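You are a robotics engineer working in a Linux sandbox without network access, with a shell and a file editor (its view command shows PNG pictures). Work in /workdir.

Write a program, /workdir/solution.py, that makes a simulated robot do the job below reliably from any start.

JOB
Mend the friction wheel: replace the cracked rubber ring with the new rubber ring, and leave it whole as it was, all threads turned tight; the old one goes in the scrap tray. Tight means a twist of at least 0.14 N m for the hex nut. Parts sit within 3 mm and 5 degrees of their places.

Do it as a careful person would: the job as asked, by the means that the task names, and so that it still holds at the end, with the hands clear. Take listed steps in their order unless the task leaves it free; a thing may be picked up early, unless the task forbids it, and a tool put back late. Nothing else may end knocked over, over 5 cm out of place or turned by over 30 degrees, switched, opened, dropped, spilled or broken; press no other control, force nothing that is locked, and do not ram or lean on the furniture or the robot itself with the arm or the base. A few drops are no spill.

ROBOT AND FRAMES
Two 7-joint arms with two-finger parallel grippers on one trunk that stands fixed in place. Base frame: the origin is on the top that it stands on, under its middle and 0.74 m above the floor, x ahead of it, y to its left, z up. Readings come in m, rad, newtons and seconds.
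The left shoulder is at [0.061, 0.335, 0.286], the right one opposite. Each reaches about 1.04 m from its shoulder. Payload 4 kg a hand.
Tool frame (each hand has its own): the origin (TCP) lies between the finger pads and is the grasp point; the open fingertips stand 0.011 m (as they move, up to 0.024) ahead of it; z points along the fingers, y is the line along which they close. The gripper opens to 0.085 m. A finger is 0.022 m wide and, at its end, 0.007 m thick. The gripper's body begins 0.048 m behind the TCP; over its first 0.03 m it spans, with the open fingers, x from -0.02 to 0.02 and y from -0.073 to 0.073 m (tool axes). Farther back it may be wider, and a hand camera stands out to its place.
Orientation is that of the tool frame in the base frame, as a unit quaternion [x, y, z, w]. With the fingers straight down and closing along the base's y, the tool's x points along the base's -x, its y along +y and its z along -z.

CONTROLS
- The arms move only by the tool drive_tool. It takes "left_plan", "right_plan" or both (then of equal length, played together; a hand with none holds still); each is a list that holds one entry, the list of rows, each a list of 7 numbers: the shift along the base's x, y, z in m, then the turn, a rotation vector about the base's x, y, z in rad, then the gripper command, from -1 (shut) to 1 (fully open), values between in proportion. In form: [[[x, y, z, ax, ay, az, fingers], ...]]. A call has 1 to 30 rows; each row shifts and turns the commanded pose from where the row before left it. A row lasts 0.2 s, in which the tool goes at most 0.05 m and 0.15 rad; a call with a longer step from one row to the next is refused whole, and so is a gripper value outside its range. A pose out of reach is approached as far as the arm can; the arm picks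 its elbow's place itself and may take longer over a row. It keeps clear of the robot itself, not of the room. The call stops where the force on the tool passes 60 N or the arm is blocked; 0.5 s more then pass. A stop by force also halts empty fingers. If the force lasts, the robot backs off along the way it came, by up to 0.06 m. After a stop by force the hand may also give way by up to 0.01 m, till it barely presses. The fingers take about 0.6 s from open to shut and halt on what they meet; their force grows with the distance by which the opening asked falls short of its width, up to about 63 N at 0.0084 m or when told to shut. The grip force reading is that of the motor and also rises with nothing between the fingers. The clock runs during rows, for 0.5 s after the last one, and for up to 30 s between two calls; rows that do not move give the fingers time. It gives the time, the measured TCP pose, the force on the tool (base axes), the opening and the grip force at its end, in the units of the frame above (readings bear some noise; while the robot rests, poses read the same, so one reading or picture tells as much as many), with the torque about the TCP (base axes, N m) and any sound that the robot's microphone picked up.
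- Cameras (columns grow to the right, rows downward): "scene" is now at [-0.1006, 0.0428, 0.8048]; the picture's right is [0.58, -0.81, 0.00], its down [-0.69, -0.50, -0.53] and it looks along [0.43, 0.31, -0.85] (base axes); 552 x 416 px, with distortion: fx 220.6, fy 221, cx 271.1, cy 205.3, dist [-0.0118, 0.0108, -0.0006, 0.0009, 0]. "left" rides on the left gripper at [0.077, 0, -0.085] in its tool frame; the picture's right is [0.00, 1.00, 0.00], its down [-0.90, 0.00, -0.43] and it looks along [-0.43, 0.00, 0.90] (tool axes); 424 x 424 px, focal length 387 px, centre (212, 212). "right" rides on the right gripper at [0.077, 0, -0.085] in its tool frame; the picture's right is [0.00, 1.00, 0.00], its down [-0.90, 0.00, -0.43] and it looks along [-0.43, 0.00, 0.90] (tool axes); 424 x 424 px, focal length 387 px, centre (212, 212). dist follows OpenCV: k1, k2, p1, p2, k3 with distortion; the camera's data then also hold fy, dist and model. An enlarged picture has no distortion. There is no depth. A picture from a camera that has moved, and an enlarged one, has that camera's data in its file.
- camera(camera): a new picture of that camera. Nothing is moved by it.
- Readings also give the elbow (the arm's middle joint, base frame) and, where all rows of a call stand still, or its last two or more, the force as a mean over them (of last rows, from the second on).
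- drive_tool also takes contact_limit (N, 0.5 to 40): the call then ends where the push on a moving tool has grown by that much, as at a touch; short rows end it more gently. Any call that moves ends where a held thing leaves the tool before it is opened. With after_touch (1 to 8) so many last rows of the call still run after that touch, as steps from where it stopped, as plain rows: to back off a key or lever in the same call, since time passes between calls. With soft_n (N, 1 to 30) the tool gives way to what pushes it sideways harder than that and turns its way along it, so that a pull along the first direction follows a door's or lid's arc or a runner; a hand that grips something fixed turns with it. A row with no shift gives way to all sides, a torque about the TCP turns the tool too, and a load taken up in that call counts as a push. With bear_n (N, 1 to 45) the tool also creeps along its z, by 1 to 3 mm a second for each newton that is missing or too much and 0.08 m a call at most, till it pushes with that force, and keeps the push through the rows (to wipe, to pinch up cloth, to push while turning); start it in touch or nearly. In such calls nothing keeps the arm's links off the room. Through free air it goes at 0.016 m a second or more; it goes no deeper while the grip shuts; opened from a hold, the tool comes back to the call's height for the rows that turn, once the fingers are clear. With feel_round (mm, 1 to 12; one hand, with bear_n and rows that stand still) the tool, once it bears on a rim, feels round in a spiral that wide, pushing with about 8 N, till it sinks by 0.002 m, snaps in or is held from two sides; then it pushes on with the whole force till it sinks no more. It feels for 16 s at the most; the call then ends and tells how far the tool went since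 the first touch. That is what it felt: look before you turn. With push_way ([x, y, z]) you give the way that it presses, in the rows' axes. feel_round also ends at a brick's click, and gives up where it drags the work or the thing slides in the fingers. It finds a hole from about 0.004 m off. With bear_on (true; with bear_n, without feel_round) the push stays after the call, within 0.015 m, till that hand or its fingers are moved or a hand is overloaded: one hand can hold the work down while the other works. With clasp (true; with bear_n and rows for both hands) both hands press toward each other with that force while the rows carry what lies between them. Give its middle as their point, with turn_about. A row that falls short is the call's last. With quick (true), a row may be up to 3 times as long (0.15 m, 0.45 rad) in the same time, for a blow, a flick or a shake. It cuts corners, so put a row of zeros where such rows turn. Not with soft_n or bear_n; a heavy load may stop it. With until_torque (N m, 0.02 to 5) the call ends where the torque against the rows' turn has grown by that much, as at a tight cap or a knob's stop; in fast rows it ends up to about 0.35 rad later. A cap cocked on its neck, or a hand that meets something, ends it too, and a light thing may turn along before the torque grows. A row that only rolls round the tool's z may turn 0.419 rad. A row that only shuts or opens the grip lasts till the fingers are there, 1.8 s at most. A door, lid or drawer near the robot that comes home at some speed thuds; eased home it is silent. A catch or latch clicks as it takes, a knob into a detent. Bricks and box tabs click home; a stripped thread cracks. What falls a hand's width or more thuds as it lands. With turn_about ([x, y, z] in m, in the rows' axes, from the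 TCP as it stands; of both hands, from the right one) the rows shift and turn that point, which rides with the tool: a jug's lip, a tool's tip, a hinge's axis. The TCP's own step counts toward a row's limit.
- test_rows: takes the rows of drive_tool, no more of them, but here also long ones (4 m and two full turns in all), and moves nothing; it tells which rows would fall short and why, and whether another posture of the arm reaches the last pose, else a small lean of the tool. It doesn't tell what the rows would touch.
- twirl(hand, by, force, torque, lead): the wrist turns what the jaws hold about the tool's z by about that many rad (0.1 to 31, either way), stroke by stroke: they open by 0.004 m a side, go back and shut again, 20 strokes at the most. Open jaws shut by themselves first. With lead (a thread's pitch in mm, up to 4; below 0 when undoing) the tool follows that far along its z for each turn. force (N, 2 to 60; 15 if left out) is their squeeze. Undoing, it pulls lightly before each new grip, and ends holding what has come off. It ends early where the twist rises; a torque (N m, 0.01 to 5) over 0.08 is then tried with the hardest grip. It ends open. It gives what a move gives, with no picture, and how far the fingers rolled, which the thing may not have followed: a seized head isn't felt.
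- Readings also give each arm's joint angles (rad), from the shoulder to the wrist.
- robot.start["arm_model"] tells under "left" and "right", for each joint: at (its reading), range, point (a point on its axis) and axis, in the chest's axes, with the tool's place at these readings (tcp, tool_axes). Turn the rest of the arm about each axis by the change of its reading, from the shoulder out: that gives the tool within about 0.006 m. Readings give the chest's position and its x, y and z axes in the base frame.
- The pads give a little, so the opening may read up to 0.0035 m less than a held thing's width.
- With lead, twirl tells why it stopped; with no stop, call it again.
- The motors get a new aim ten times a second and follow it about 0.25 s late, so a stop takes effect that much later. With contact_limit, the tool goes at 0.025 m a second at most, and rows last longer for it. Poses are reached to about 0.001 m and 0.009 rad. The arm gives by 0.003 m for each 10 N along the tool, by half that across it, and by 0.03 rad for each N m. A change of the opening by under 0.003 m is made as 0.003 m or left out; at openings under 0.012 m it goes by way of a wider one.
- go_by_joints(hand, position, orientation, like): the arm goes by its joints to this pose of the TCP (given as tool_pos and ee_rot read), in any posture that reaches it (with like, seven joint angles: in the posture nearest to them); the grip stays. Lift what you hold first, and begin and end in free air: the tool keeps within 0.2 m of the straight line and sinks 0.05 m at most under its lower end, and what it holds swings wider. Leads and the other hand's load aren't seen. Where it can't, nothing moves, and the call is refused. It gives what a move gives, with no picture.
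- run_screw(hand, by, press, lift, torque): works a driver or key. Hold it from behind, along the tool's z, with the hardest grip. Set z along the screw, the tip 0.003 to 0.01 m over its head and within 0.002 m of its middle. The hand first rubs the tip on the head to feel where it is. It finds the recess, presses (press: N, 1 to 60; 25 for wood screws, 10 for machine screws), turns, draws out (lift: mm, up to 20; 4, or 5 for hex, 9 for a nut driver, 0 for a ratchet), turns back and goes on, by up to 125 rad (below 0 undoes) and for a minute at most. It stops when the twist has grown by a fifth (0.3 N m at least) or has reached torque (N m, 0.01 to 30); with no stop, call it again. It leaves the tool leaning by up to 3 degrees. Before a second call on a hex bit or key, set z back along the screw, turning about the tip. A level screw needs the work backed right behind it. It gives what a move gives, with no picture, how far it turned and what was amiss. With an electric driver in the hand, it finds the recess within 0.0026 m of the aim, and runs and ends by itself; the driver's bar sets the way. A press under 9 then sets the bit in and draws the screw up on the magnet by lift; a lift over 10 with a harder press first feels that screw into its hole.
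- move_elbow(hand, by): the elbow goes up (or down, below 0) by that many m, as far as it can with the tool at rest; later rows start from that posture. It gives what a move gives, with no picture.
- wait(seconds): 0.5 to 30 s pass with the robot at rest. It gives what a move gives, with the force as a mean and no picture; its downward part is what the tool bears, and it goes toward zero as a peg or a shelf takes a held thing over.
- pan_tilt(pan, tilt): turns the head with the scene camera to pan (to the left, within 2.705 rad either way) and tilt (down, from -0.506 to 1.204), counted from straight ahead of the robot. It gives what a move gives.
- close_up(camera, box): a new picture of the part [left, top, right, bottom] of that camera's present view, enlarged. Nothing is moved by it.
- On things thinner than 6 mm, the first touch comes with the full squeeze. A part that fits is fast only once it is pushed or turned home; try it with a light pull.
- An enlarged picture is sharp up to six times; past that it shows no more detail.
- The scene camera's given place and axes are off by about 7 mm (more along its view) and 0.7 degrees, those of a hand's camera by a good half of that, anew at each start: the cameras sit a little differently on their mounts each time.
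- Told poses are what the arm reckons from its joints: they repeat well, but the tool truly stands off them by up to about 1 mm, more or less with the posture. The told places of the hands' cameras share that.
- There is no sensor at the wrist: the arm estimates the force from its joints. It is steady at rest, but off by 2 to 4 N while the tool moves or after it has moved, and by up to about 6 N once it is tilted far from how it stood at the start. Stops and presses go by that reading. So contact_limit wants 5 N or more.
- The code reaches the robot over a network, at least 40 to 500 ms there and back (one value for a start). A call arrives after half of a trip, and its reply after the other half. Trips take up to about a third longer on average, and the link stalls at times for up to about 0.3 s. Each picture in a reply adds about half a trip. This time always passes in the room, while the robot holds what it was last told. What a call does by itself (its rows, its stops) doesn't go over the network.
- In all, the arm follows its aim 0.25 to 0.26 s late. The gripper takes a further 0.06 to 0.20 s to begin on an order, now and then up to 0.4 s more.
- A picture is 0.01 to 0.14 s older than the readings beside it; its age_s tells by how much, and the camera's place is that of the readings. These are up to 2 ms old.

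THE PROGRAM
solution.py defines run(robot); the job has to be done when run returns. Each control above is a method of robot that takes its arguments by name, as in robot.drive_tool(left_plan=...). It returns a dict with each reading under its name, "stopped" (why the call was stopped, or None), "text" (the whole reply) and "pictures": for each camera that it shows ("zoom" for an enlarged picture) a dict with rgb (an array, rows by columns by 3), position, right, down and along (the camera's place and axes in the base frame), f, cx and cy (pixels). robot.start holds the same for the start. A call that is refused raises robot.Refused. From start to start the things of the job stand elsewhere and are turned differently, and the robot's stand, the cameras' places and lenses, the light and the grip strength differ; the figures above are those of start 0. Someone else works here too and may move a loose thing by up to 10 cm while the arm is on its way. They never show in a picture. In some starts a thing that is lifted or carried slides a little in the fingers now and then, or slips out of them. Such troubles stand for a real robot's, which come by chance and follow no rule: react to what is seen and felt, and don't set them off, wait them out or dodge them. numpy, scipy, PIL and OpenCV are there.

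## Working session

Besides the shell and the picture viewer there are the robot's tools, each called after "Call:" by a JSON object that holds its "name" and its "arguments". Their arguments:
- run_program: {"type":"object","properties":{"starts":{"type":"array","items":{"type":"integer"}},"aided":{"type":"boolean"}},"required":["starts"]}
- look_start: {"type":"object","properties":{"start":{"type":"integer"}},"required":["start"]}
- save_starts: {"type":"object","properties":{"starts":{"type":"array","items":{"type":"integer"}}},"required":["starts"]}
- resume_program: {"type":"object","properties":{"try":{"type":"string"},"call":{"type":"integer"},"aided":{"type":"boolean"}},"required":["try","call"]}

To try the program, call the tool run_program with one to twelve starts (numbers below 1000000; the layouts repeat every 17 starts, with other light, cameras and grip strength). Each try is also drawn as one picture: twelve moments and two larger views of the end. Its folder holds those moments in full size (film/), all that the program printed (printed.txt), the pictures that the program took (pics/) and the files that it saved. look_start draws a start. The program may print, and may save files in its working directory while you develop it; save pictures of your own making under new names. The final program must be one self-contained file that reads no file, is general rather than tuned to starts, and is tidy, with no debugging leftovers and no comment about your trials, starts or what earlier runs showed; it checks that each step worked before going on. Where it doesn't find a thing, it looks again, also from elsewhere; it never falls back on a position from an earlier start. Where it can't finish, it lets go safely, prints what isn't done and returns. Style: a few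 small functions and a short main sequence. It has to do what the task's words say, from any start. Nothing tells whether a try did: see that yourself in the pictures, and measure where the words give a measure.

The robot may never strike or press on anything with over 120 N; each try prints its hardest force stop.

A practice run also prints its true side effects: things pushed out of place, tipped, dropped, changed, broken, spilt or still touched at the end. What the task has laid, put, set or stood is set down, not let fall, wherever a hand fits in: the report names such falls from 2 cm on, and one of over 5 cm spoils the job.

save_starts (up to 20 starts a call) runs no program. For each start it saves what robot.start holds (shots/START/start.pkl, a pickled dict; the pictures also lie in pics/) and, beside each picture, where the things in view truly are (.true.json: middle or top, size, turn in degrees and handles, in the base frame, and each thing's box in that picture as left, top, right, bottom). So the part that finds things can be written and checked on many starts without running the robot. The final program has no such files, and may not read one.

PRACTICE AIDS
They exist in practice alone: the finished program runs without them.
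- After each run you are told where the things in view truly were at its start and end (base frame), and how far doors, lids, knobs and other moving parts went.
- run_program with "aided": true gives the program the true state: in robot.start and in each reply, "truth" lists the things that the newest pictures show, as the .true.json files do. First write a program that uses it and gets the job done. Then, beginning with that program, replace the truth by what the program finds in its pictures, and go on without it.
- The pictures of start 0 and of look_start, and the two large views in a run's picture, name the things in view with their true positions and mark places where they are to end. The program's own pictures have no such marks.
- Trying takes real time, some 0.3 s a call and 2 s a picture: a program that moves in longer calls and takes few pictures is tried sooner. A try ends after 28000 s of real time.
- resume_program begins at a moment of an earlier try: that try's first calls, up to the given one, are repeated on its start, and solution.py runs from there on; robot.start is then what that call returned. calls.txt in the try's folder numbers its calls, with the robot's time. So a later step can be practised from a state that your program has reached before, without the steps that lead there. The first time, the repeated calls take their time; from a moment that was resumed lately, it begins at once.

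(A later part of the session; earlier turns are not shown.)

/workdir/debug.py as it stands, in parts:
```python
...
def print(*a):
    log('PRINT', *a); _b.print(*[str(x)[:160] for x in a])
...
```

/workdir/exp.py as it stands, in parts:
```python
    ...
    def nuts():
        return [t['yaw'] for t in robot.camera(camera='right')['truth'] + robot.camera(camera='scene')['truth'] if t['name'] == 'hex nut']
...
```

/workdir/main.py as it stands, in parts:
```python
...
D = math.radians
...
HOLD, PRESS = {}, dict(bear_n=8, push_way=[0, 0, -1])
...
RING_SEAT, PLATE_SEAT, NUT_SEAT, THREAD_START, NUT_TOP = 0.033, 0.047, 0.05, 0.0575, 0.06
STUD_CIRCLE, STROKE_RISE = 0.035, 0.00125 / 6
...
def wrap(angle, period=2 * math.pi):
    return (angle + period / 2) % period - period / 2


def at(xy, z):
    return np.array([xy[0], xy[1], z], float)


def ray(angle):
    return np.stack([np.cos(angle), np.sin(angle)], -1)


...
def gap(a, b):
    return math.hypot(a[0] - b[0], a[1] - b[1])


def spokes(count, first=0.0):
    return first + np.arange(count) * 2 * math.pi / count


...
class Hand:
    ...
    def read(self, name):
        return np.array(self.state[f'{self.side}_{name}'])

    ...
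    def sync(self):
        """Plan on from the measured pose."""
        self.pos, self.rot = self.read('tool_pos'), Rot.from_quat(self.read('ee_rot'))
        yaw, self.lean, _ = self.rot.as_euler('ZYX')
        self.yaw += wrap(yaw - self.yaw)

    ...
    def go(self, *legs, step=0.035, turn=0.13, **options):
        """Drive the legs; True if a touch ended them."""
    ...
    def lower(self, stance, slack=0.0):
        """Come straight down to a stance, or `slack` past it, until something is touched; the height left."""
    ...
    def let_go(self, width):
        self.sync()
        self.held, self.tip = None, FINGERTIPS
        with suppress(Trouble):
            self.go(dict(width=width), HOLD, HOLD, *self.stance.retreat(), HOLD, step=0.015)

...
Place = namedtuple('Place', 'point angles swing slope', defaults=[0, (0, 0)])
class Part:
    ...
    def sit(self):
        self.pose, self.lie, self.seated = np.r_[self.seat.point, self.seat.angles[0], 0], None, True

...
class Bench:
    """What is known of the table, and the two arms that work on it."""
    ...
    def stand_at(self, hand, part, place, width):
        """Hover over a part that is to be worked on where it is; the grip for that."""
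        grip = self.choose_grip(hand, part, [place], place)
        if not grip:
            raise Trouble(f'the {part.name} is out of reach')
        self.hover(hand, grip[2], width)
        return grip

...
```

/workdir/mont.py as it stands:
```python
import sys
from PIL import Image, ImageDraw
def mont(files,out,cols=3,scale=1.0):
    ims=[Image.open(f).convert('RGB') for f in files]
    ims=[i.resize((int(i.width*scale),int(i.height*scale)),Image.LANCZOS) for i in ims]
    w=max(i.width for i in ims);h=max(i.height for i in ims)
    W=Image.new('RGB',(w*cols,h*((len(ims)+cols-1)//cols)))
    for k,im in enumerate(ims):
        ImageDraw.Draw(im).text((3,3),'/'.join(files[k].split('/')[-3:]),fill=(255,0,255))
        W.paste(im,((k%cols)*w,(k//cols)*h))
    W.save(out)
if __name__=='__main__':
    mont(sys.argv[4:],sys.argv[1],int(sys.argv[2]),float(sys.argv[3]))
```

View /tmp/a.png

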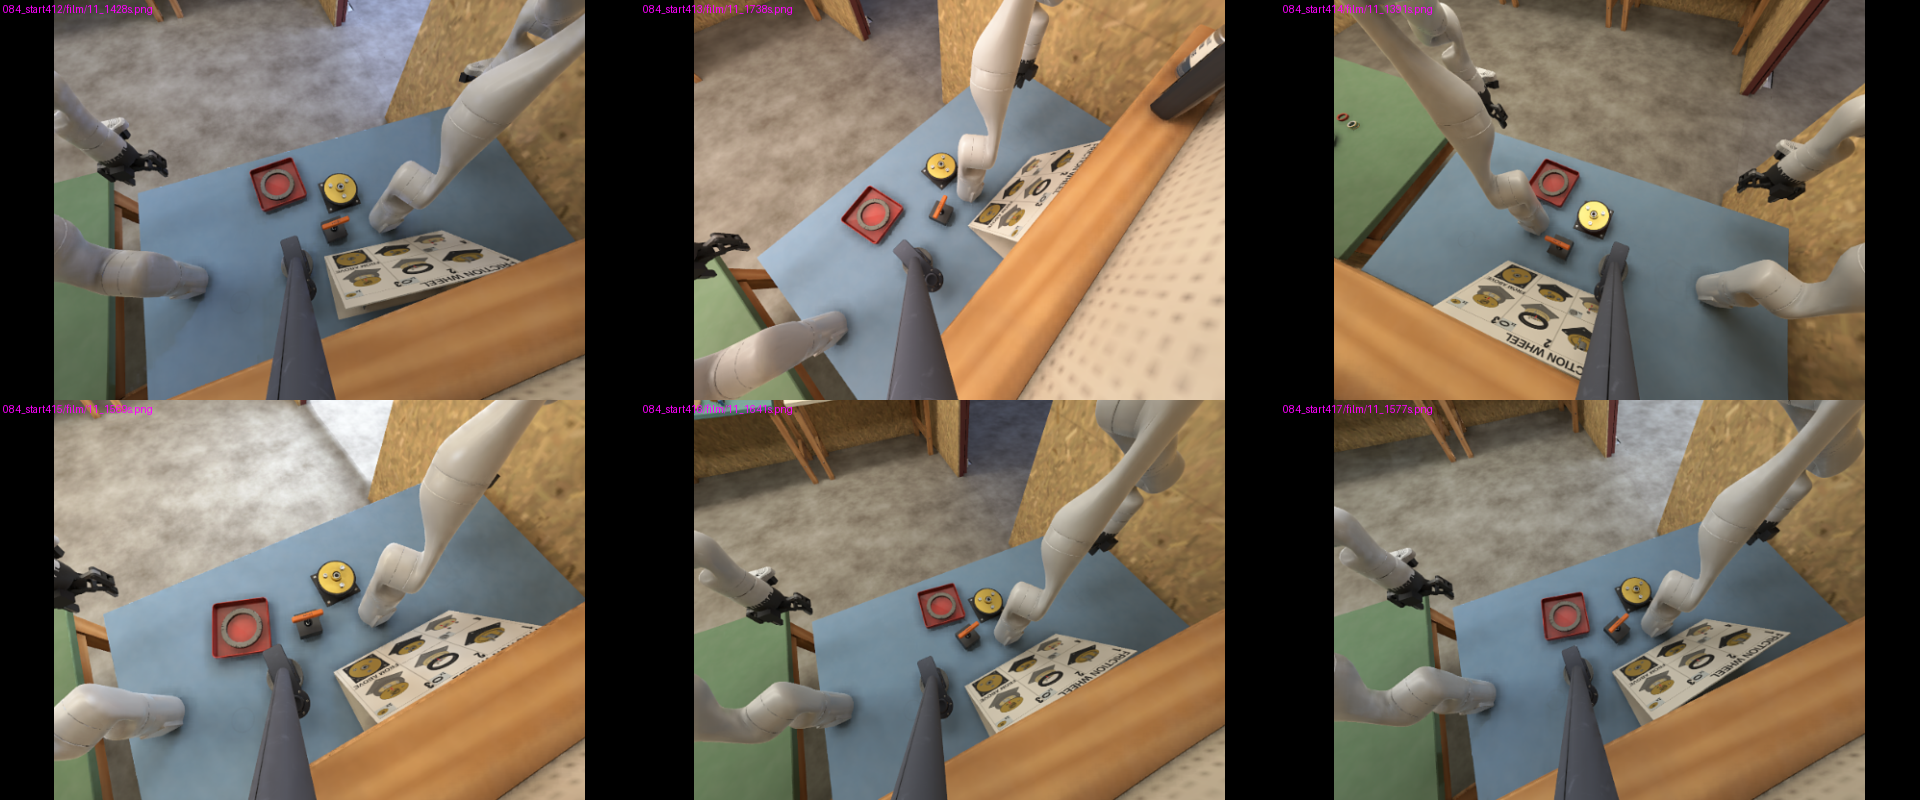

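View /tmp/b.png

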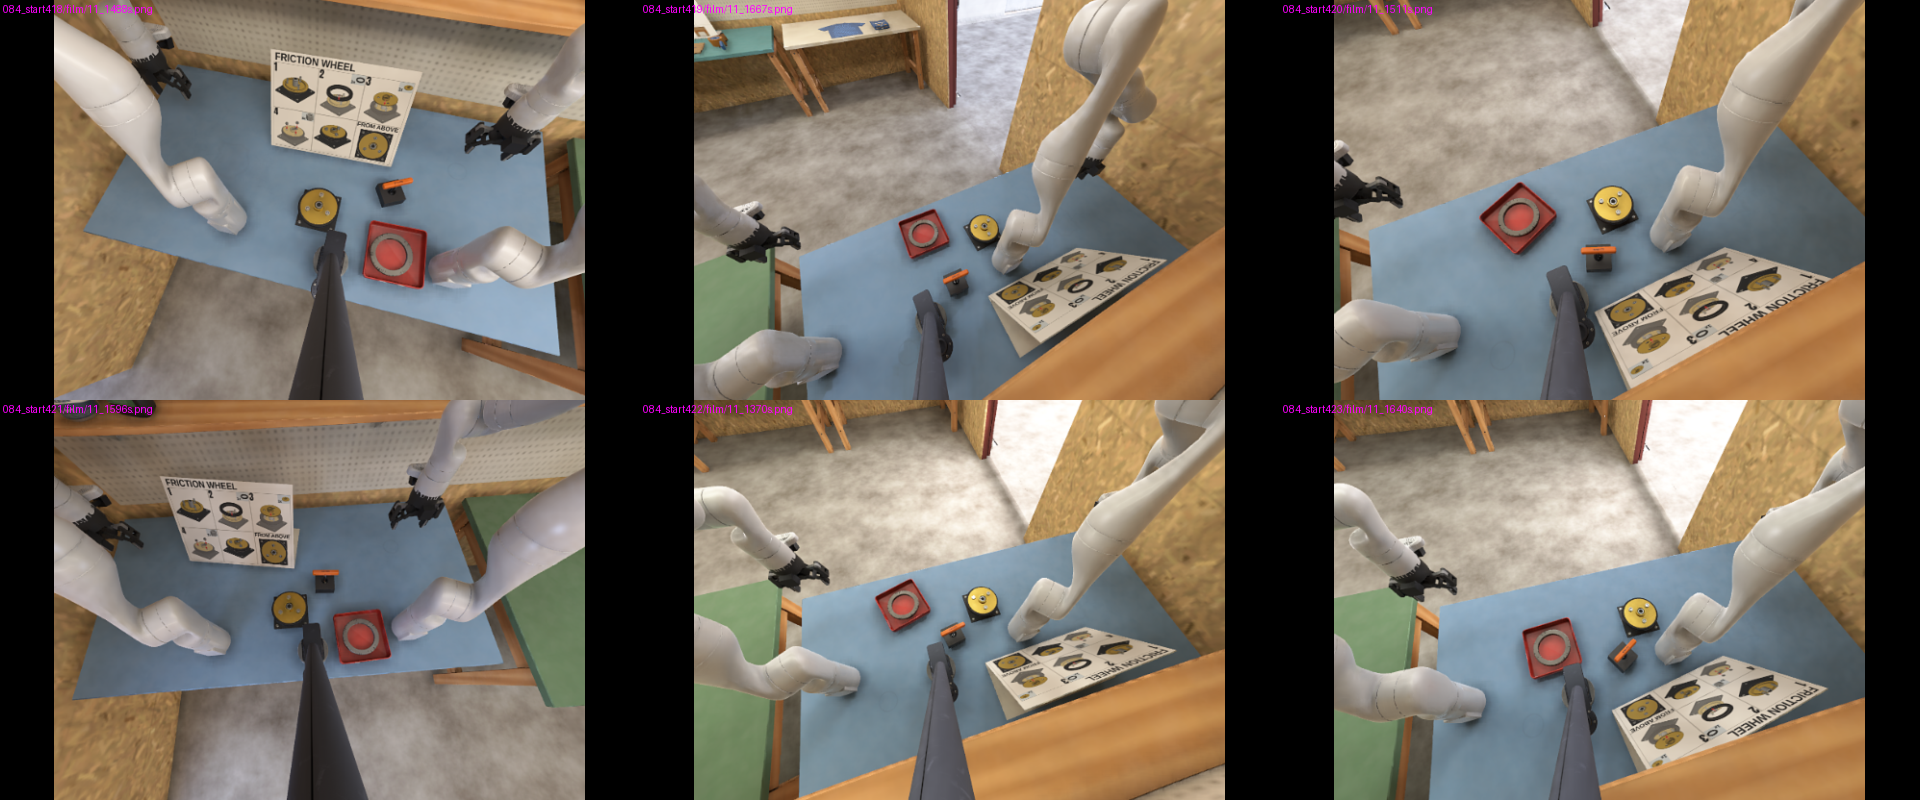

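```bash
cd /workdir && cat fin.py; cat tq4.py; tail -30 runs/084_start414/calls.txt | cut -c1-220; ls runs/084_start414/pics | tail -5; cat debug.py
```

```text
import glob, re, sys
for f in sorted(glob.glob('runs/%s_*/log.txt' % sys.argv[1])):
    L = open(f).read().split('\n'); out = []; cur = None
    for l in L:
        if l.startswith('>> spin') and re.search(r'\s-1 2 ', l): cur = []; out.append(cur)
        elif l.startswith('<< spin') and cur is not None: cur.append('|')
        elif cur and l.startswith('   #') and 'drive' in l:
            m = re.search(r'y(-?\d+) l(-?\d+) w([\d.]+) g(\d+)', l)
            if float(m[3]) < 0.02: cur.append('%.1f%s' % (float(m[3]) * 1000, '*' if int(m[4]) > 45 else ''))
        elif l.startswith(('>> bring', '>> park', 'PRINT', '<< choose')): cur = None
    print(f[5:17], '  '.join(' '.join(c) for c in out))


_tg0 = Nut.tighten
def _tighten(self, hand, stance):
    _tg0(self, hand, stance)
    r = hand.robot.camera(camera=hand.side)
    log('TQ', 'w%.4f' % hand.read('gripper_width'), 'Tz %.2f' % hand.read('ft_torque')[2], [(t['centre'][2], t['yaw']) for t in r.get('truth', []) if 'nut' in t['name'] and gap(t['centre'], hand.point) < 0.01])
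Nut.tighten = _tighten
545 1321.5 s drive_tool
546 1322.5 s drive_tool
547 1330.6 s drive_tool
548 1331.5 s drive_tool
549 1337.0 s drive_tool
550 1341.2 s drive_tool
551 1343.3 s drive_tool
552 1344.1 s drive_tool
553 1345.8 s drive_tool
554 1346.6 s drive_tool
555 1348.2 s drive_tool
556 1350.3 s drive_tool
557 1351.1 s drive_tool
558 1353.6 s drive_tool
559 1355.6 s drive_tool
560 1356.6 s drive_tool
561 1359.1 s drive_tool
562 1361.1 s drive_tool
563 1362.1 s drive_tool
564 1364.9 s drive_tool
565 1366.9 s drive_tool
566 1367.9 s drive_tool
567 1370.4 s drive_tool
568 1371.4 s drive_tool
569 1373.8 s drive_tool
570 1376.3 s drive_tool
571 1378.8 s drive_tool
572 1381.0 s drive_tool
573 1387.0 s drive_tool
574 1391.0 s go_by_joints
417_right.png
433_right.json
433_right.png
449_right.json
449_right.png


# ======== practice logging (not part of the final program)
import builtins as _b, traceback as _tb, time as _time, pickle as _pk
np.set_printoptions(precision=4, suppress=True, linewidth=220)
_log = open('log.txt', 'w')
def log(*a): _b.print(*a, file=_log, flush=True)
def print(*a):
    log('PRINT', *a); _b.print(*[str(x)[:160] for x in a])
_T = {}; _views = []; _clock = [0]
class _Spy:
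    def __init__(s, robot): s._r = robot; s.start = robot.start; s.Refused = robot.Refused; s.n = 0; s.tests = 0
    def __getattr__(s, name):
        def call(**k):
            try: r = _maybe_slip(s, name, k) or getattr(s._r, name)(**k)
            except s.Refused as e:
                log('   REFUSED', name, str(e)[:200]); raise
            s.n += 1
            if name == 'test_rows':
                s.tests += 1
                if 'fall short' in r['text']: log('   test:', r['text'][r['text'].find('fall short'):][:130])
            elif name == 'camera':
                log(f'   #{s.n} camera', k['camera'], *[(t['name'][:7], t.get('centre'), t['yaw'], t.get('tilt')) for t in r.get('truth', []) if t['name'] not in ('scrap', 'leaflet') and _T.get((t['name'], str(t.get('centre')))) != (t['yaw'], t.get('tilt'))])
                for t in r.get('truth', []): _seen.append(t)
                for t in r.get('truth', []): _T[t['name'], str(t.get('centre'))] = (t['yaw'], t.get('tilt'))
            else:
                side = k.get('hand') or ('left' if 'left_plan' in k else 'right'); H = _H[side]; _clock[0] = r['clock']
                R = Rot.from_quat(r[side + '_ee_rot']); y, l, _ = R.as_euler('ZYX', degrees=True)
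                opts = ' '.join(f'{a}={b}' for a, b in k.items() if a in ('contact_limit', 'bear_n', 'feel_round', 'quick'))
                snd = [x for x in r['text'].split('\n') if 'sound' in x.lower() or 'heard' in x.lower()]
                log(f"   #{s.n} {name[:5]} {side[0]} t={r['clock']:.0f} tip", np.array(r[side + '_tool_pos']) + R.apply(H.tip), f"y{y:.0f} l{l:.0f} w{r[side + '_gripper_width']:.4f} g{r[side + '_grasp_force']:.0f} F",
                    np.round(r[side + '_force']).astype(int), 'q', np.round(r[side + '_joint angles'], 1)[[0, 1, 2, 6]], opts, (r['stopped'] or '')[:70], *snd)
            return r
        return call
_H = {}
def _short(x):
    if isinstance(x, Part): return x.name
    if isinstance(x, Hand): return x.side
    if isinstance(x, Stance): return f'{x.point} y{math.degrees(x.yaw):.0f} l{math.degrees(x.lean):.0f}'
    if isinstance(x, tuple): return '(' + ' '.join(_short(y) for y in x) + ')'
    if isinstance(x, float): return f'{x:.4f}'
    if isinstance(x, (bool, int, np.bool_, np.ndarray, type(None))): return str(x)
    return ''
def _wrap(owner, name, enter=False):
    f = getattr(owner, name) if owner else globals()[name]
    def g(*a, **k):
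        if enter: log(f'>> {name}', *[_short(x) for x in a], f't={_clock[0]:.0f}')
        r = f(*a, **k)
        extra = [a[1].pose] if name == 'sight' and r else [a[1].wheel, a[1].mount * 1000] if name == 'calibrate' else []
        log(f'<< {name}', *[_short(x) for x in a], '->', _short(r), *extra)
        return r
    setattr(owner, name, g) if owner else globals().__setitem__(name, g)
for _n in ('sight', 'calibrate', 'choose_grip', 'put', 'release'): _wrap(Bench, _n)
for _n in ('find', 'take', 'set_aside', 'search', 'bring', 'park', 'recover'): _wrap(Bench, _n, True)
for _n in ('detach', 'attach', 'spin'): _wrap(Nut, _n, True)
_wrap(Nut, 'feel_top'); _wrap(Part, 'attach', True)
_fa = Nut.feel_axis
def _fa2(s, hand, stance):
    b = s.seat.point.copy(); _fa(s, hand, stance); log('<< feel_axis', b, '->', s.seat.point)
Nut.feel_axis = _fa2
_tg = Nut.tighten
def _tg2(s, hand, stance):
    _tg(s, hand, stance)
Nut.tighten = _tg2
_wrap(None, 'break_loose', True)
_hi = Hand.__init__
def _hinit(s, robot, side): _H[side] = s; _hi(s, robot, side)
Hand.__init__ = _hinit
_run = run
def run(robot):
    spy = _Spy(robot)
    try: _run(spy)
    except Exception as e:
        log(_tb.format_exc()); _b.print('CRASH', repr(e)[:200])
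    log('END t=%.0f calls %d tests %d' % (_clock[0], spy.n, spy.tests))
_wrap(Nut, 'tighten', True)
_sp = Bench.spots
def _sp2(s, part, hands):
    r = _sp(s, part, hands); log('<< spots', part.name, [h.side for h in hands], len(r), r[0].point if r else ''); return r
Bench.spots = _sp2
_bt = bare_table
def bare_table(views):
    cells, room = _bt(views); _pk.dump((cells, room), open('table.pkl', 'wb')); return cells, room

_seen = []; _slip = {}; _rng = np.random.default_rng()
SLIP = globals().get('SLIP', {})
_tk = Bench.take
def _tk2(s, hand, part, *a):
    key = part.name.split()[-1]
    _slip.clear()
    if _rng.random() < SLIP.get(key, 0) and _count.get(part.name, 0) < SLIP.get('most', 2):
        _slip.update(hand=hand, rows=int(_rng.integers(9 if key == 'wrench' else 4, 26)), part=part)
    return _tk(s, hand, part, *a)
_count = {}
Bench.take = _tk2
def _maybe_slip(s, name, k):
    if name != 'drive_tool' or not _slip or _slip['hand'].held is None: return None
    key = _slip['hand'].side + '_plan'
    if key not in k or 'bear_n' in k or k.get('contact_limit') == 7:
        if k.get('contact_limit') == 7: _slip.clear()
        return None
    rows = k[key][0]; n = _slip['rows']
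    if len(rows) <= n + 1:
        _slip['rows'] = max(0, n - len(rows)); return None
    g = rows[0][6]; w = float(_slip['hand'].read('gripper_width')) + 0.012
    n = min(n, 24)
    new = rows[:n] + [r[:6] + [2 * w / OPEN - 1] for r in rows[n:n + 2]] + [[0] * 6 + [2 * w / OPEN - 1]] * 2 + [[0] * 6 + [g]] * 2
    r = s._r.drive_tool(**{key: [new]})
    r['stopped'] = 'INJECTED: the held thing left the tool'
    _count[_slip['part'].name] = _count.get(_slip['part'].name, 0) + 1; _slip.clear()
    return r
_lf = match; _nf = [0]
def match(views, lie, point, reach, taken):
    t0 = _time.process_time(); r = _lf(views, lie, point, reach, taken); _nf[0] += 1
    part = _cur[0]; word = {'cracked': 'cracked', 'new': 'new'}.get(part.name.split()[0], part.name.split()[-1])
    truth = [t for t in _seen[-24:] if word in t['name'] and 'centre' in t and 'stand' not in t['name']]
    truth = list({str(t['centre']): t for t in truth}.values())
    k = [i for i, l in enumerate(part.lies) if l is lie][0]
    log(f'FALLEN {_nf[0]} {part.name} lie{k} {"far" if reach > 0.1 else "close"} {r[0] + lie.shape.clear:.2f}', r[1][:3], np.round(np.degrees(r[1][3:])), f'{_time.process_time() - t0:.0f}s', [(t['centre'], t['yaw'], t['tilt']) for t in sorted(truth, key=lambda t: gap(t['centre'], r[1]))[:1]])
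    if k == 0: _pk.dump(dict(name=part.name, point=point, reach=reach, taken=taken, truth=truth, views=[(v.picture, v.mount, np.isnan(v.image[..., 0])) for v in views]), open(f'fallen_{_nf[0]}.pkl', 'wb'))
    return r
_cur = [None]; _se = Bench.search
def _se2(s, part):
    _cur[0] = part; return _se(s, part)
Bench.search = _se2
_wrap(Bench, 'nudge', True)
```

Call:
{"name": "run_program", "arguments": {"starts": [424,425,426,427,428,429,430,431,432,433,434,435]}}

```text
start 424: the program ran to its end; ended at 1478 s after 585 calls; force stops 0; side effects: none; picture: runs/085_start424/film.png
truly, at the start (base frame, m): new rubber ring middle [0.217, -0.371, 0.007], turned -150.0 degrees; side plate middle [0.2, -0.22, 0.056], turned 90.0 degrees; cracked rubber ring middle [0.2, -0.22, 0.04], turned 90.0 degrees; scrap top [0.31, 0.041, 0.004], turned 84.0 degrees; scrap tray middle [0.31, 0.041, 0.015], turned 84.0 degrees; socket wrench middle [0.133, 0.011, 0.057], turned 101.0 degrees
truly, at the end (base frame, m): new rubber ring middle [0.201, -0.22, 0.04], turned -165.0 degrees; side plate middle [0.199, -0.22, 0.055], turned 90.0 degrees; hex nut middle [0.165, -0.22, 0.055], turned 87.0 degrees; hex nut middle [0.217, -0.19, 0.055], turned 86.0 degrees; cracked rubber ring middle [0.306, 0.038, 0.011], turned -156.0 degrees; scrap top [0.31, 0.041, 0.004], turned 84.0 degrees; scrap tray middle [0.31, 0.041, 0.015], turned 84.0 degrees; socket wrench middle [0.132, 0.011, 0.057], turned 101.0 degrees; wrench stand middle [0.133, 0.011, 0.019], turned 101.0 degrees
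The wheel is mended.

start 425: the program ran to its end; ended at 1591 s after 599 calls; force stops 0; side effects: none; picture: runs/085_start425/film.png
truly, at the start (base frame, m): new rubber ring middle [0.259, 0.083, 0.007], turned 17.0 degrees; side plate middle [0.2, 0.28, 0.056], turned 90.0 degrees; cracked rubber ring middle [0.2, 0.28, 0.04], turned 90.0 degrees; scrap top [0.24, 0.617, 0.004], turned 74.0 degrees; scrap tray middle [0.24, 0.617, 0.015], turned 74.0 degrees
truly, at the end (base frame, m): new rubber ring middle [0.201, 0.28, 0.04], turned 18.0 degrees; side plate middle [0.2, 0.28, 0.055], turned 89.0 degrees; cracked rubber ring middle [0.241, 0.62, 0.011], turned -130.0 degrees; scrap top [0.24, 0.617, 0.004], turned 74.0 degrees; scrap tray middle [0.24, 0.617, 0.015], turned 74.0 degrees; wrench stand middle [0.073, 0.467, 0.019], turned 85.0 degrees
Trying again: the left arm stopped: stopped in row 17 (left hand): the held thing left the tool; the commanded pose is now the measured one
The wheel is mended.

start 426: the program ran to its end; ended at 1768 s after 624 calls; force stops 0; side effects: none; picture: runs/085_start426/film.png
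truly, at the start (base frame, m): new rubber ring middle [0.243, -0.515, 0.007], turned 154.0 degrees; side plate middle [0.2, -0.27, 0.056], turned 90.0 degrees; cracked rubber ring middle [0.2, -0.27, 0.04], turned 90.0 degrees; scrap top [0.255, -0.07, 0.004], turned 65.0 degrees; scrap tray middle [0.255, -0.07, 0.015], turned 65.0 degrees
truly, at the end (base frame, m): new rubber ring middle [0.201, -0.27, 0.04], turned -173.0 degrees; side plate middle [0.201, -0.27, 0.055], turned -30.0 degrees; hex nut middle [0.165, -0.27, 0.055], turned 88.0 degrees; cracked rubber ring middle [0.256, -0.067, 0.011], turned 95.0 degrees; scrap top [0.255, -0.069, 0.004], turned 65.0 degrees; leaflet middle [-0.1, -0.422, 0.133], turned 92.0 degrees
Trying again: the left arm stopped: stopped in row 6 (left hand): the held thing left the tool; the commanded pose is now the measured one
The wheel is mended.

start 427: the program ran to its end; ended at 1541 s after 586 calls; force stops 0; side effects: none; picture: runs/085_start427/film.png
truly, at the start (base frame, m): new rubber ring middle [0.248, -0.514, 0.007], turned 108.0 degrees; side plate middle [0.2, -0.32, 0.056], turned 90.0 degrees; cracked rubber ring middle [0.2, -0.32, 0.04], turned 90.0 degrees; scrap top [0.278, -0.074, 0.004], turned 113.0 degrees; scrap tray middle [0.278, -0.074, 0.015], turned 113.0 degrees
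truly, at the end (base frame, m): new rubber ring middle [0.2, -0.32, 0.04], turned -149.0 degrees; side plate middle [0.2, -0.321, 0.055], turned 90.0 degrees; hex nut middle [0.165, -0.32, 0.055], turned 87.0 degrees; cracked rubber ring middle [0.28, -0.071, 0.011], turned 32.0 degrees; scrap top [0.278, -0.074, 0.004], turned 113.0 degrees
The wheel is mended.

start 428: the program ran to its end; ended at 1712 s after 684 calls; force stops 0; side effects: none; picture: runs/085_start428/film.png
truly, at the start (base frame, m): new rubber ring middle [0.195, -0.504, 0.007], turned -45.0 degrees; side plate middle [0.2, -0.32, 0.056], turned 90.0 degrees; cracked rubber ring middle [0.2, -0.32, 0.04], turned 90.0 degrees; scrap top [0.282, -0.014, 0.004], turned 118.0 degrees; scrap tray middle [0.282, -0.014, 0.015], turned 118.0 degrees
truly, at the end (base frame, m): new rubber ring middle [0.2, -0.32, 0.04], turned 4.0 degrees; side plate middle [0.2, -0.32, 0.055], turned 90.0 degrees; hex nut middle [0.165, -0.32, 0.055], turned -42.0 degrees; hex nut middle [0.217, -0.35, 0.055], turned 87.0 degrees; cracked rubber ring middle [0.283, -0.016, 0.011], turned 38.0 degrees; scrap top [0.282, -0.014, 0.004], turned 118.0 degrees; leaflet middle [-0.111, -0.439, 0.133], turned 94.0 degrees; scrap tray middle [0.282, -0.014, 0.015], turned 118.0 degrees
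Trying again: the grip on the third nut failed
Trying again: the left arm stopped: stopped in row 7 (left hand): the held thing left the tool; the commanded pose is now the measured one
Trying again: the left arm stopped: stopped in row 9 (left hand): the held thing left the tool; the commanded pose is now the measured one
Trying again: the left arm stopped: stopped in row 9 (left hand): the held thing left the tool; the commanded pose is now the measured one
Trying again: the left arm stopped: stopped in row 9 (left hand): the held thing left the tool; the commanded pose is now the measured one
The wheel is mended.

start 429: the program ran to its end; ended at 1478 s after 621 calls; force stops 0; side effects: none; picture: runs/085_start429/film.png
truly, at the start (base frame, m): new rubber ring middle [0.19, -0.375, 0.007], turned -178.0 degrees; side plate middle [0.2, -0.22, 0.056], turned 90.0 degrees; cracked rubber ring middle [0.2, -0.22, 0.04], turned 90.0 degrees; scrap top [0.302, -0.017, 0.004], turned 93.0 degrees; scrap tray middle [0.302, -0.017, 0.015], turned 93.0 degrees
truly, at the end (base frame, m): new rubber ring middle [0.2, -0.219, 0.04], turned 171.0 degrees; side plate middle [0.201, -0.22, 0.055], turned 90.0 degrees; hex nut middle [0.165, -0.22, 0.055], turned 86.0 degrees; cracked rubber ring middle [0.301, -0.018, 0.011], turned -168.0 degrees; scrap top [0.302, -0.017, 0.004], turned 93.0 degrees; scrap tray middle [0.302, -0.017, 0.015], turned 93.0 degrees
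Trying again: the grip on the side plate failed
The wheel is mended.

start 430: the program ran to its end; ended at 1474 s after 573 calls; force stops 0; side effects: none; picture: runs/085_start430/film.png
truly, at the start (base frame, m): new rubber ring middle [0.291, -0.594, 0.007], turned 103.0 degrees; side plate middle [0.2, -0.32, 0.056], turned 90.0 degrees; cracked rubber ring middle [0.2, -0.32, 0.04], turned 90.0 degrees; scrap top [0.255, -0.004, 0.004], turned 101.0 degrees; scrap tray middle [0.255, -0.004, 0.015], turned 101.0 degrees
truly, at the end (base frame, m): new rubber ring middle [0.2, -0.319, 0.04], turned 89.0 degrees; side plate middle [0.2, -0.32, 0.055], turned 90.0 degrees; hex nut middle [0.165, -0.32, 0.055], turned 87.0 degrees; cracked rubber ring middle [0.256, -0.002, 0.011], turned 131.0 degrees; scrap top [0.255, -0.004, 0.004], turned 101.0 degrees; leaflet middle [-0.132, -0.432, 0.133], turned 90.0 degrees; scrap tray middle [0.255, -0.004, 0.015], turned 101.0 degrees
The wheel is mended.

start 431: the program ran to its end; ended at 1761 s after 723 calls; force stops 0; side effects: none; picture: runs/085_start431/film.png
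truly, at the start (base frame, m): new rubber ring middle [0.315, 0.055, 0.007], turned 58.0 degrees; side plate middle [0.15, 0.13, 0.056], turned 90.0 degrees; cracked rubber ring middle [0.15, 0.13, 0.04], turned 90.0 degrees; scrap top [0.234, 0.346, 0.004], turned 86.0 degrees; scrap tray middle [0.234, 0.346, 0.015], turned 86.0 degrees; socket wrench middle [0.002, 0.2, 0.057], turned 88.0 degrees
truly, at the end (base frame, m): new rubber ring middle [0.15, 0.129, 0.04], turned 154.0 degrees; side plate middle [0.151, 0.13, 0.055], turned 90.0 degrees; cracked rubber ring middle [0.235, 0.345, 0.011], turned 56.0 degrees; scrap top [0.234, 0.346, 0.004], turned 86.0 degrees; scrap tray middle [0.234, 0.346, 0.015], turned 86.0 degrees
Trying again: the right arm stopped: stopped in row 7 (right hand): the held thing left the tool; the commanded pose is now the measured one
The wheel is mended.

start 432: the program ran to its end; ended at 1563 s after 630 calls; force stops 0; side effects: none; picture: runs/085_start432/film.png
truly, at the start (base frame, m): new rubber ring middle [0.277, -0.495, 0.007], turned -22.0 degrees; side plate middle [0.2, -0.27, 0.056], turned 90.0 degrees; cracked rubber ring middle [0.2, -0.27, 0.04], turned 90.0 degrees; scrap top [0.194, 0.059, 0.004], turned 72.0 degrees
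truly, at the end (base frame, m): new rubber ring middle [0.201, -0.27, 0.04], turned 115.0 degrees; side plate middle [0.199, -0.27, 0.055], turned 90.0 degrees; hex nut middle [0.165, -0.27, 0.055], turned 87.0 degrees; cracked rubber ring middle [0.194, 0.057, 0.011], turned 82.0 degrees; scrap top [0.194, 0.059, 0.004], turned 72.0 degrees; scrap tray middle [0.194, 0.059, 0.015], turned 72.0 degrees
Trying again: the grip on the second nut failed
The wheel is mended.

start 433: the program ran to its end; ended at 1883 s after 671 calls; force stops 0; side effects: none; picture: runs/085_start433/film.png
truly, at the start (base frame, m): new rubber ring middle [0.322, -0.415, 0.007], turned 73.0 degrees; side plate middle [0.2, -0.32, 0.056], turned 90.0 degrees; cracked rubber ring middle [0.2, -0.32, 0.04], turned 90.0 degrees; scrap top [0.278, -0.138, 0.004], turned 83.0 degrees; scrap tray middle [0.278, -0.138, 0.015], turned 83.0 degrees; socket wrench middle [0.105, -0.181, 0.057], turned 103.0 degrees; wrench stand middle [0.105, -0.181, 0.019], turned 103.0 degrees
truly, at the end (base frame, m): new rubber ring middle [0.201, -0.32, 0.04], turned 49.0 degrees; side plate middle [0.199, -0.32, 0.055], turned 90.0 degrees; hex nut middle [0.165, -0.32, 0.055], turned 88.0 degrees; cracked rubber ring middle [0.279, -0.138, 0.011], turned 22.0 degrees; scrap top [0.278, -0.138, 0.004], turned 83.0 degrees
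The wheel is mended.

start 434: the program ran to its end; ended at 1640 s after 603 calls; force stops 0; side effects: none; picture: runs/085_start434/film.png
truly, at the start (base frame, m): new rubber ring middle [0.297, -0.513, 0.007], turned 99.0 degrees; side plate middle [0.2, -0.32, 0.056], turned 90.0 degrees; cracked rubber ring middle [0.2, -0.32, 0.04], turned 90.0 degrees; scrap top [0.22, -0.026, 0.004], turned 79.0 degrees; scrap tray middle [0.22, -0.026, 0.015], turned 79.0 degrees
truly, at the end (base frame, m): new rubber ring middle [0.201, -0.32, 0.04], turned -176.0 degrees; side plate middle [0.2, -0.32, 0.055], turned 90.0 degrees; hex nut middle [0.165, -0.32, 0.055], turned 87.0 degrees; cracked rubber ring middle [0.22, -0.027, 0.011], turned 109.0 degrees; scrap top [0.22, -0.026, 0.004], turned 79.0 degrees; scrap tray middle [0.22, -0.026, 0.015], turned 79.0 degrees
The wheel is mended.

start 435: the program ran to its end; ended at 1574 s after 637 calls; force stops 0; side effects: none; picture: runs/085_start435/film.png
truly, at the start (base frame, m): new rubber ring middle [0.208, 0.237, 0.007], turned 96.0 degrees; side plate middle [0.15, 0.07, 0.056], turned -90.0 degrees; hex nut middle [0.185, 0.07, 0.055], turned -90.0 degrees; hex nut middle [0.133, 0.1, 0.055], turned -90.0 degrees; hex nut middle [0.133, 0.04, 0.055], turned -90.0 degrees; cracked rubber ring middle [0.15, 0.07, 0.04], turned -90.0 degrees; scrap top [0.07, -0.179, 0.004], turned -88.0 degrees; leaflet middle [0.449, 0.081, 0.133], turned -88.0 degrees; gearbox oil bottle middle [0.579, 0.4, 0.528], turned -107.0 degrees; socket wrench middle [0.255, -0.139, 0.057], turned -63.0 degrees; wrench stand middle [0.255, -0.139, 0.019], turned -63.0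 degrees; scrap tray middle [0.07, -0.179, 0.015], turned -88.0 degrees
truly, at the end (base frame, m): new rubber ring middle [0.149, 0.07, 0.04], turned 68.0 degrees; side plate middle [0.15, 0.07, 0.055], turned -90.0 degrees; hex nut middle [0.185, 0.07, 0.055], turned -92.0 degrees; hex nut middle [0.133, 0.1, 0.055], turned -93.0 degrees; hex nut middle [0.133, 0.04, 0.055], turned -94.0 degrees; cracked rubber ring middle [0.068, -0.171, 0.011], turned -27.0 degrees; scrap top [0.07, -0.18, 0.004], turned -88.0 degrees; socket wrench middle [0.255, -0.14, 0.057], turned -63.0 degrees; wrench stand middle [0.255, -0.139, 0.019], turned -63.0 degrees; scrap tray middle [0.07, -0.18, 0.015], turned -88.0 degrees; gearbox oil bottle middle [0.579, 0.4, 0.528], turned -107.0 degrees; leaflet middle [0.449, 0.081, 0.133], turned -88.0 degrees
The wheel is mended.
```

```bash
cd /workdir && ls *.py | tr '\n' ' '; for f in tq.py tq2.py tq3.py; do echo "--- $f"; cat $f 2>/dev/null; done; tail -3 runs/085_start428/calls.txt; python3 mont.py /tmp/a.png 3 1 runs/085_start42[4-9]/film/11_*; python3 mont.py /tmp/b.png 3 1 runs/085_start43[0-5]/film/11_*
```

```text
bl.py blstat.py cases.py cfstat.py cnt.py core.py debug.py dev.py dmont.py dtest.py dtest2.py dtest3.py ends.py exp.py expn.py fallen.py fast.py fin.py fr.py ft.py fv.py gfit.py held.py hp.py hs.py lib.py main.py main_v1.py main_v10.py main_v11.py main_v12.py main_v13.py main_v14.py main_v15.py main_v2.py main_v3.py main_v4.py main_v5.py main_v6.py main_v7.py main_v8.py main_v9.py mont.py motion.py names.py nd.py ne.py ne2.py ne3.py off.py ortho.py pk.py probe.py pv.py r337.py sc.py seize.py sights.py slip.py slipn.py slipw.py solution.py t1.py t10.py t2.py t3.py t4.py t5.py t6.py t7.py t8.py t9.py tilt.py topple.py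 tq.py tq2.py tq3.py tq4.py vision.py vtest.py vtest2.py vtest3.py vtest4.py we.py where.py wr.py wr2.py ws.py wt.py wt2.py wt3.py --- tq.py


def run(robot):
    h = Hand(robot, 'left'); h.width = 0.024
    p = np.array([0.2177, -0.3502, 0.05]); h.yaw = D(-90)
    def show(tag):
        t = [x for x in robot.camera(camera='left')['truth'] if 'nut' in x['name'] and gap(x['centre'], p) < 0.005]
        tz = [robot.wait(seconds=0.5)['left_ft_torque'][2] for _ in range(3)]
        y = Rot.from_quat(h.read('ee_rot')).as_euler('ZYX', degrees=True)[0]
        print(tag, 'y%.1f' % y, 'w%.4f' % h.read('gripper_width'), 'g%.0f' % h.read('grasp_force'), 'Tz %.2f' % h.read('ft_torque')[2], tz, [x['yaw'] for x in t], h.state['stopped'] or '')
    for stroke, angles in enumerate(([-90], [-45, -51, -57, -60, -63, -66, -69, -72, -75, -78, -81, -84, -87, -90, -95, -100])):
        h.go(dict(width=0.024), dict(point=p, yaw=D(-30)), HOLD, HOLD); show('open')
        h.go(dict(width=0), HOLD, HOLD, HOLD); show('grip')
        for a in angles:
            h.go(dict(yaw=D(a)), turn=0.1); show(a)
    h.go(dict(width=0.024), HOLD, HOLD, HOLD); show('open')
    print(h.state['text'])
--- tq2.py


SWEEPS = [35, 40, 45]
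def _tighten(self, hand, stance):
    def show(tag):
        t = [x['yaw'] for x in hand.robot.camera(camera=hand.side)['truth'] if 'nut' in x['name'] and gap(x['centre'], low.point) < 0.005]
        log('TQ', tag, 'w%.4f' % hand.read('gripper_width'), 'g%.0f' % hand.read('grasp_force'), 'Tz %.2f' % hand.read('ft_torque')[2], t)
    low = self.spin(hand, stance, -1, 2)
    for _ in range(12):
        self.strokes(hand, low, -1, sweep=D(30))
        if hand.read('gripper_width') < NUT_GRASP.width + 0.0008:
            hand.go(dict(yaw=low.yaw - D(60)), HOLD)
        if hand.read('gripper_width') >= NUT_GRASP.width + 0.0008:
            show('light %.0f' % math.degrees(low.yaw - hand.yaw))
            s = SWEEPS.pop(0)
            self.strokes(hand, low, -1, squeeze=0, sweep=D(s))
            show('hard %d' % s)
            hand.go(dict(width=0.024), HOLD)
            return show('open')
    raise Trouble(f'the {self.name} does not get tight')
Nut.tighten = _tighten
--- tq3.py


_tg0 = Nut.tighten
def _tighten(self, hand, stance):
    _tg0(self, hand, stance)
    log('TQ', 'sweep %.0f' % math.degrees(stance.yaw - hand.yaw), 'w%.4f' % hand.read('gripper_width'), 'g%.0f' % hand.read('grasp_force'), 'Tz %.2f' % hand.read('ft_torque')[2])
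Nut.tighten = _tighten
682 1699.5 s drive_tool
683 1707.8 s drive_tool
684 1712.2 s go_by_joints
```

View /tmp/a.png

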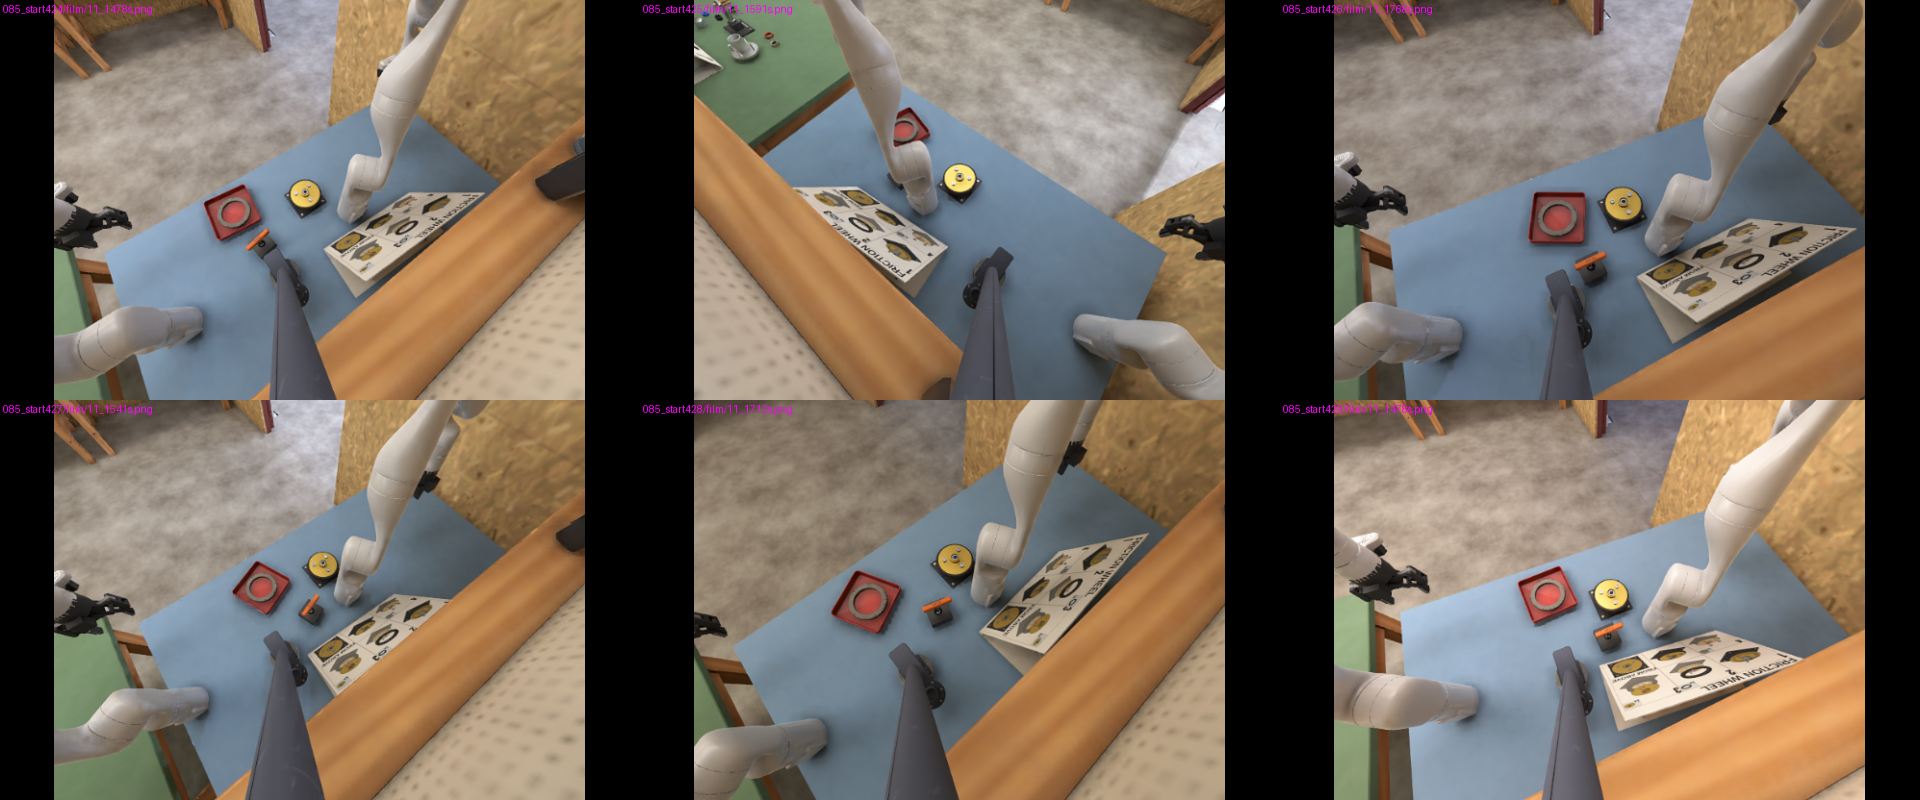

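View /tmp/b.png

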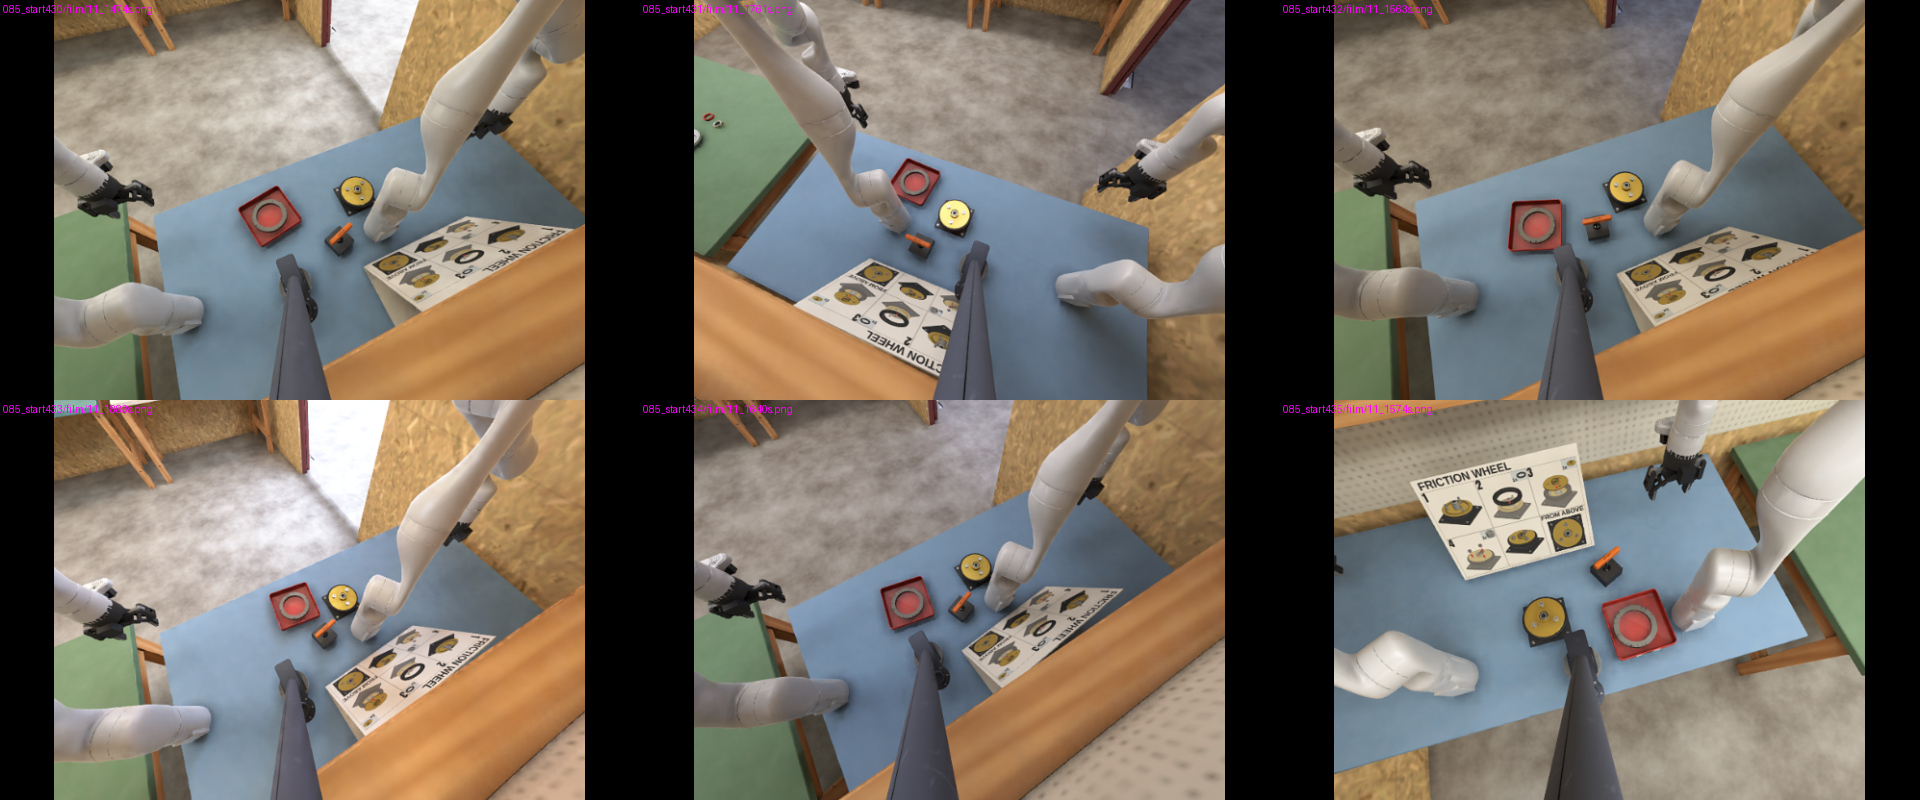

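```bash
cd /workdir && cat > tq5.py <<'EOF'


def run(robot):
    b = Bench(robot)
    h = b.hands[0]; h.yaw = wrap(h.yaw); h.sync()
    centre = np.array([0.2, -0.32])
    b.wheel.pose = np.r_[centre, 0, 0, 0]
    b.wrench.pose = np.array([0.12, -0.17, 0.006, 0, 0])
    b.tray.pose = np.array([0.282, -0.014, 0, 0, 0])
    for k, az in enumerate((D(180), D(60), D(-60))):
        p = at(centre + STUD_CIRCLE * ray(az), NUT_SEAT)
        nut = b.nuts[k]; nut.seat = Place(at(p, THREAD_START), spokes(2, az), D(-60)); nut.sit()
    b.plate.seat = Place(at(centre, PLATE_SEAT), [0])
    for nut in b.nuts:
        st = b.stand_at(h, nut, nut.seat, 0.024)[2]
        low = st._replace(point=at(nut.seat.point, NUT_SEAT))
        def show(tag):
            t = [(x['centre'], x['yaw'], x.get('tilt')) for x in robot.camera(camera='left')['truth'] if 'nut' in x['name'] and gap(x['centre'], low.point) < 0.005]
            tz = robot.wait(seconds=0.5)['left_ft_torque'][2]
            print(nut.name, tag, 'w%.4f' % h.read('gripper_width'), 'g%.0f' % h.read('grasp_force'), 'Tz %.2f %.2f' % (h.read('ft_torque')[2], tz), t)
        show('above')
        print('left', h.lower(low))
        h.go(dict(yaw=low.yaw - D(30)), HOLD); show('open')
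        h.go(dict(width=0), HOLD, HOLD, HOLD); show('grip')
        for a in (34, 38, 42, 46, 50, 55, 60):
            h.go(dict(yaw=low.yaw - D(a)), HOLD, turn=0.1); show(a)
        h.let_go(0.024); show('after')
EOF
cat main.py tq5.py > solution.py; python3 -m py_compile solution.py
```

```text
(no output)
```

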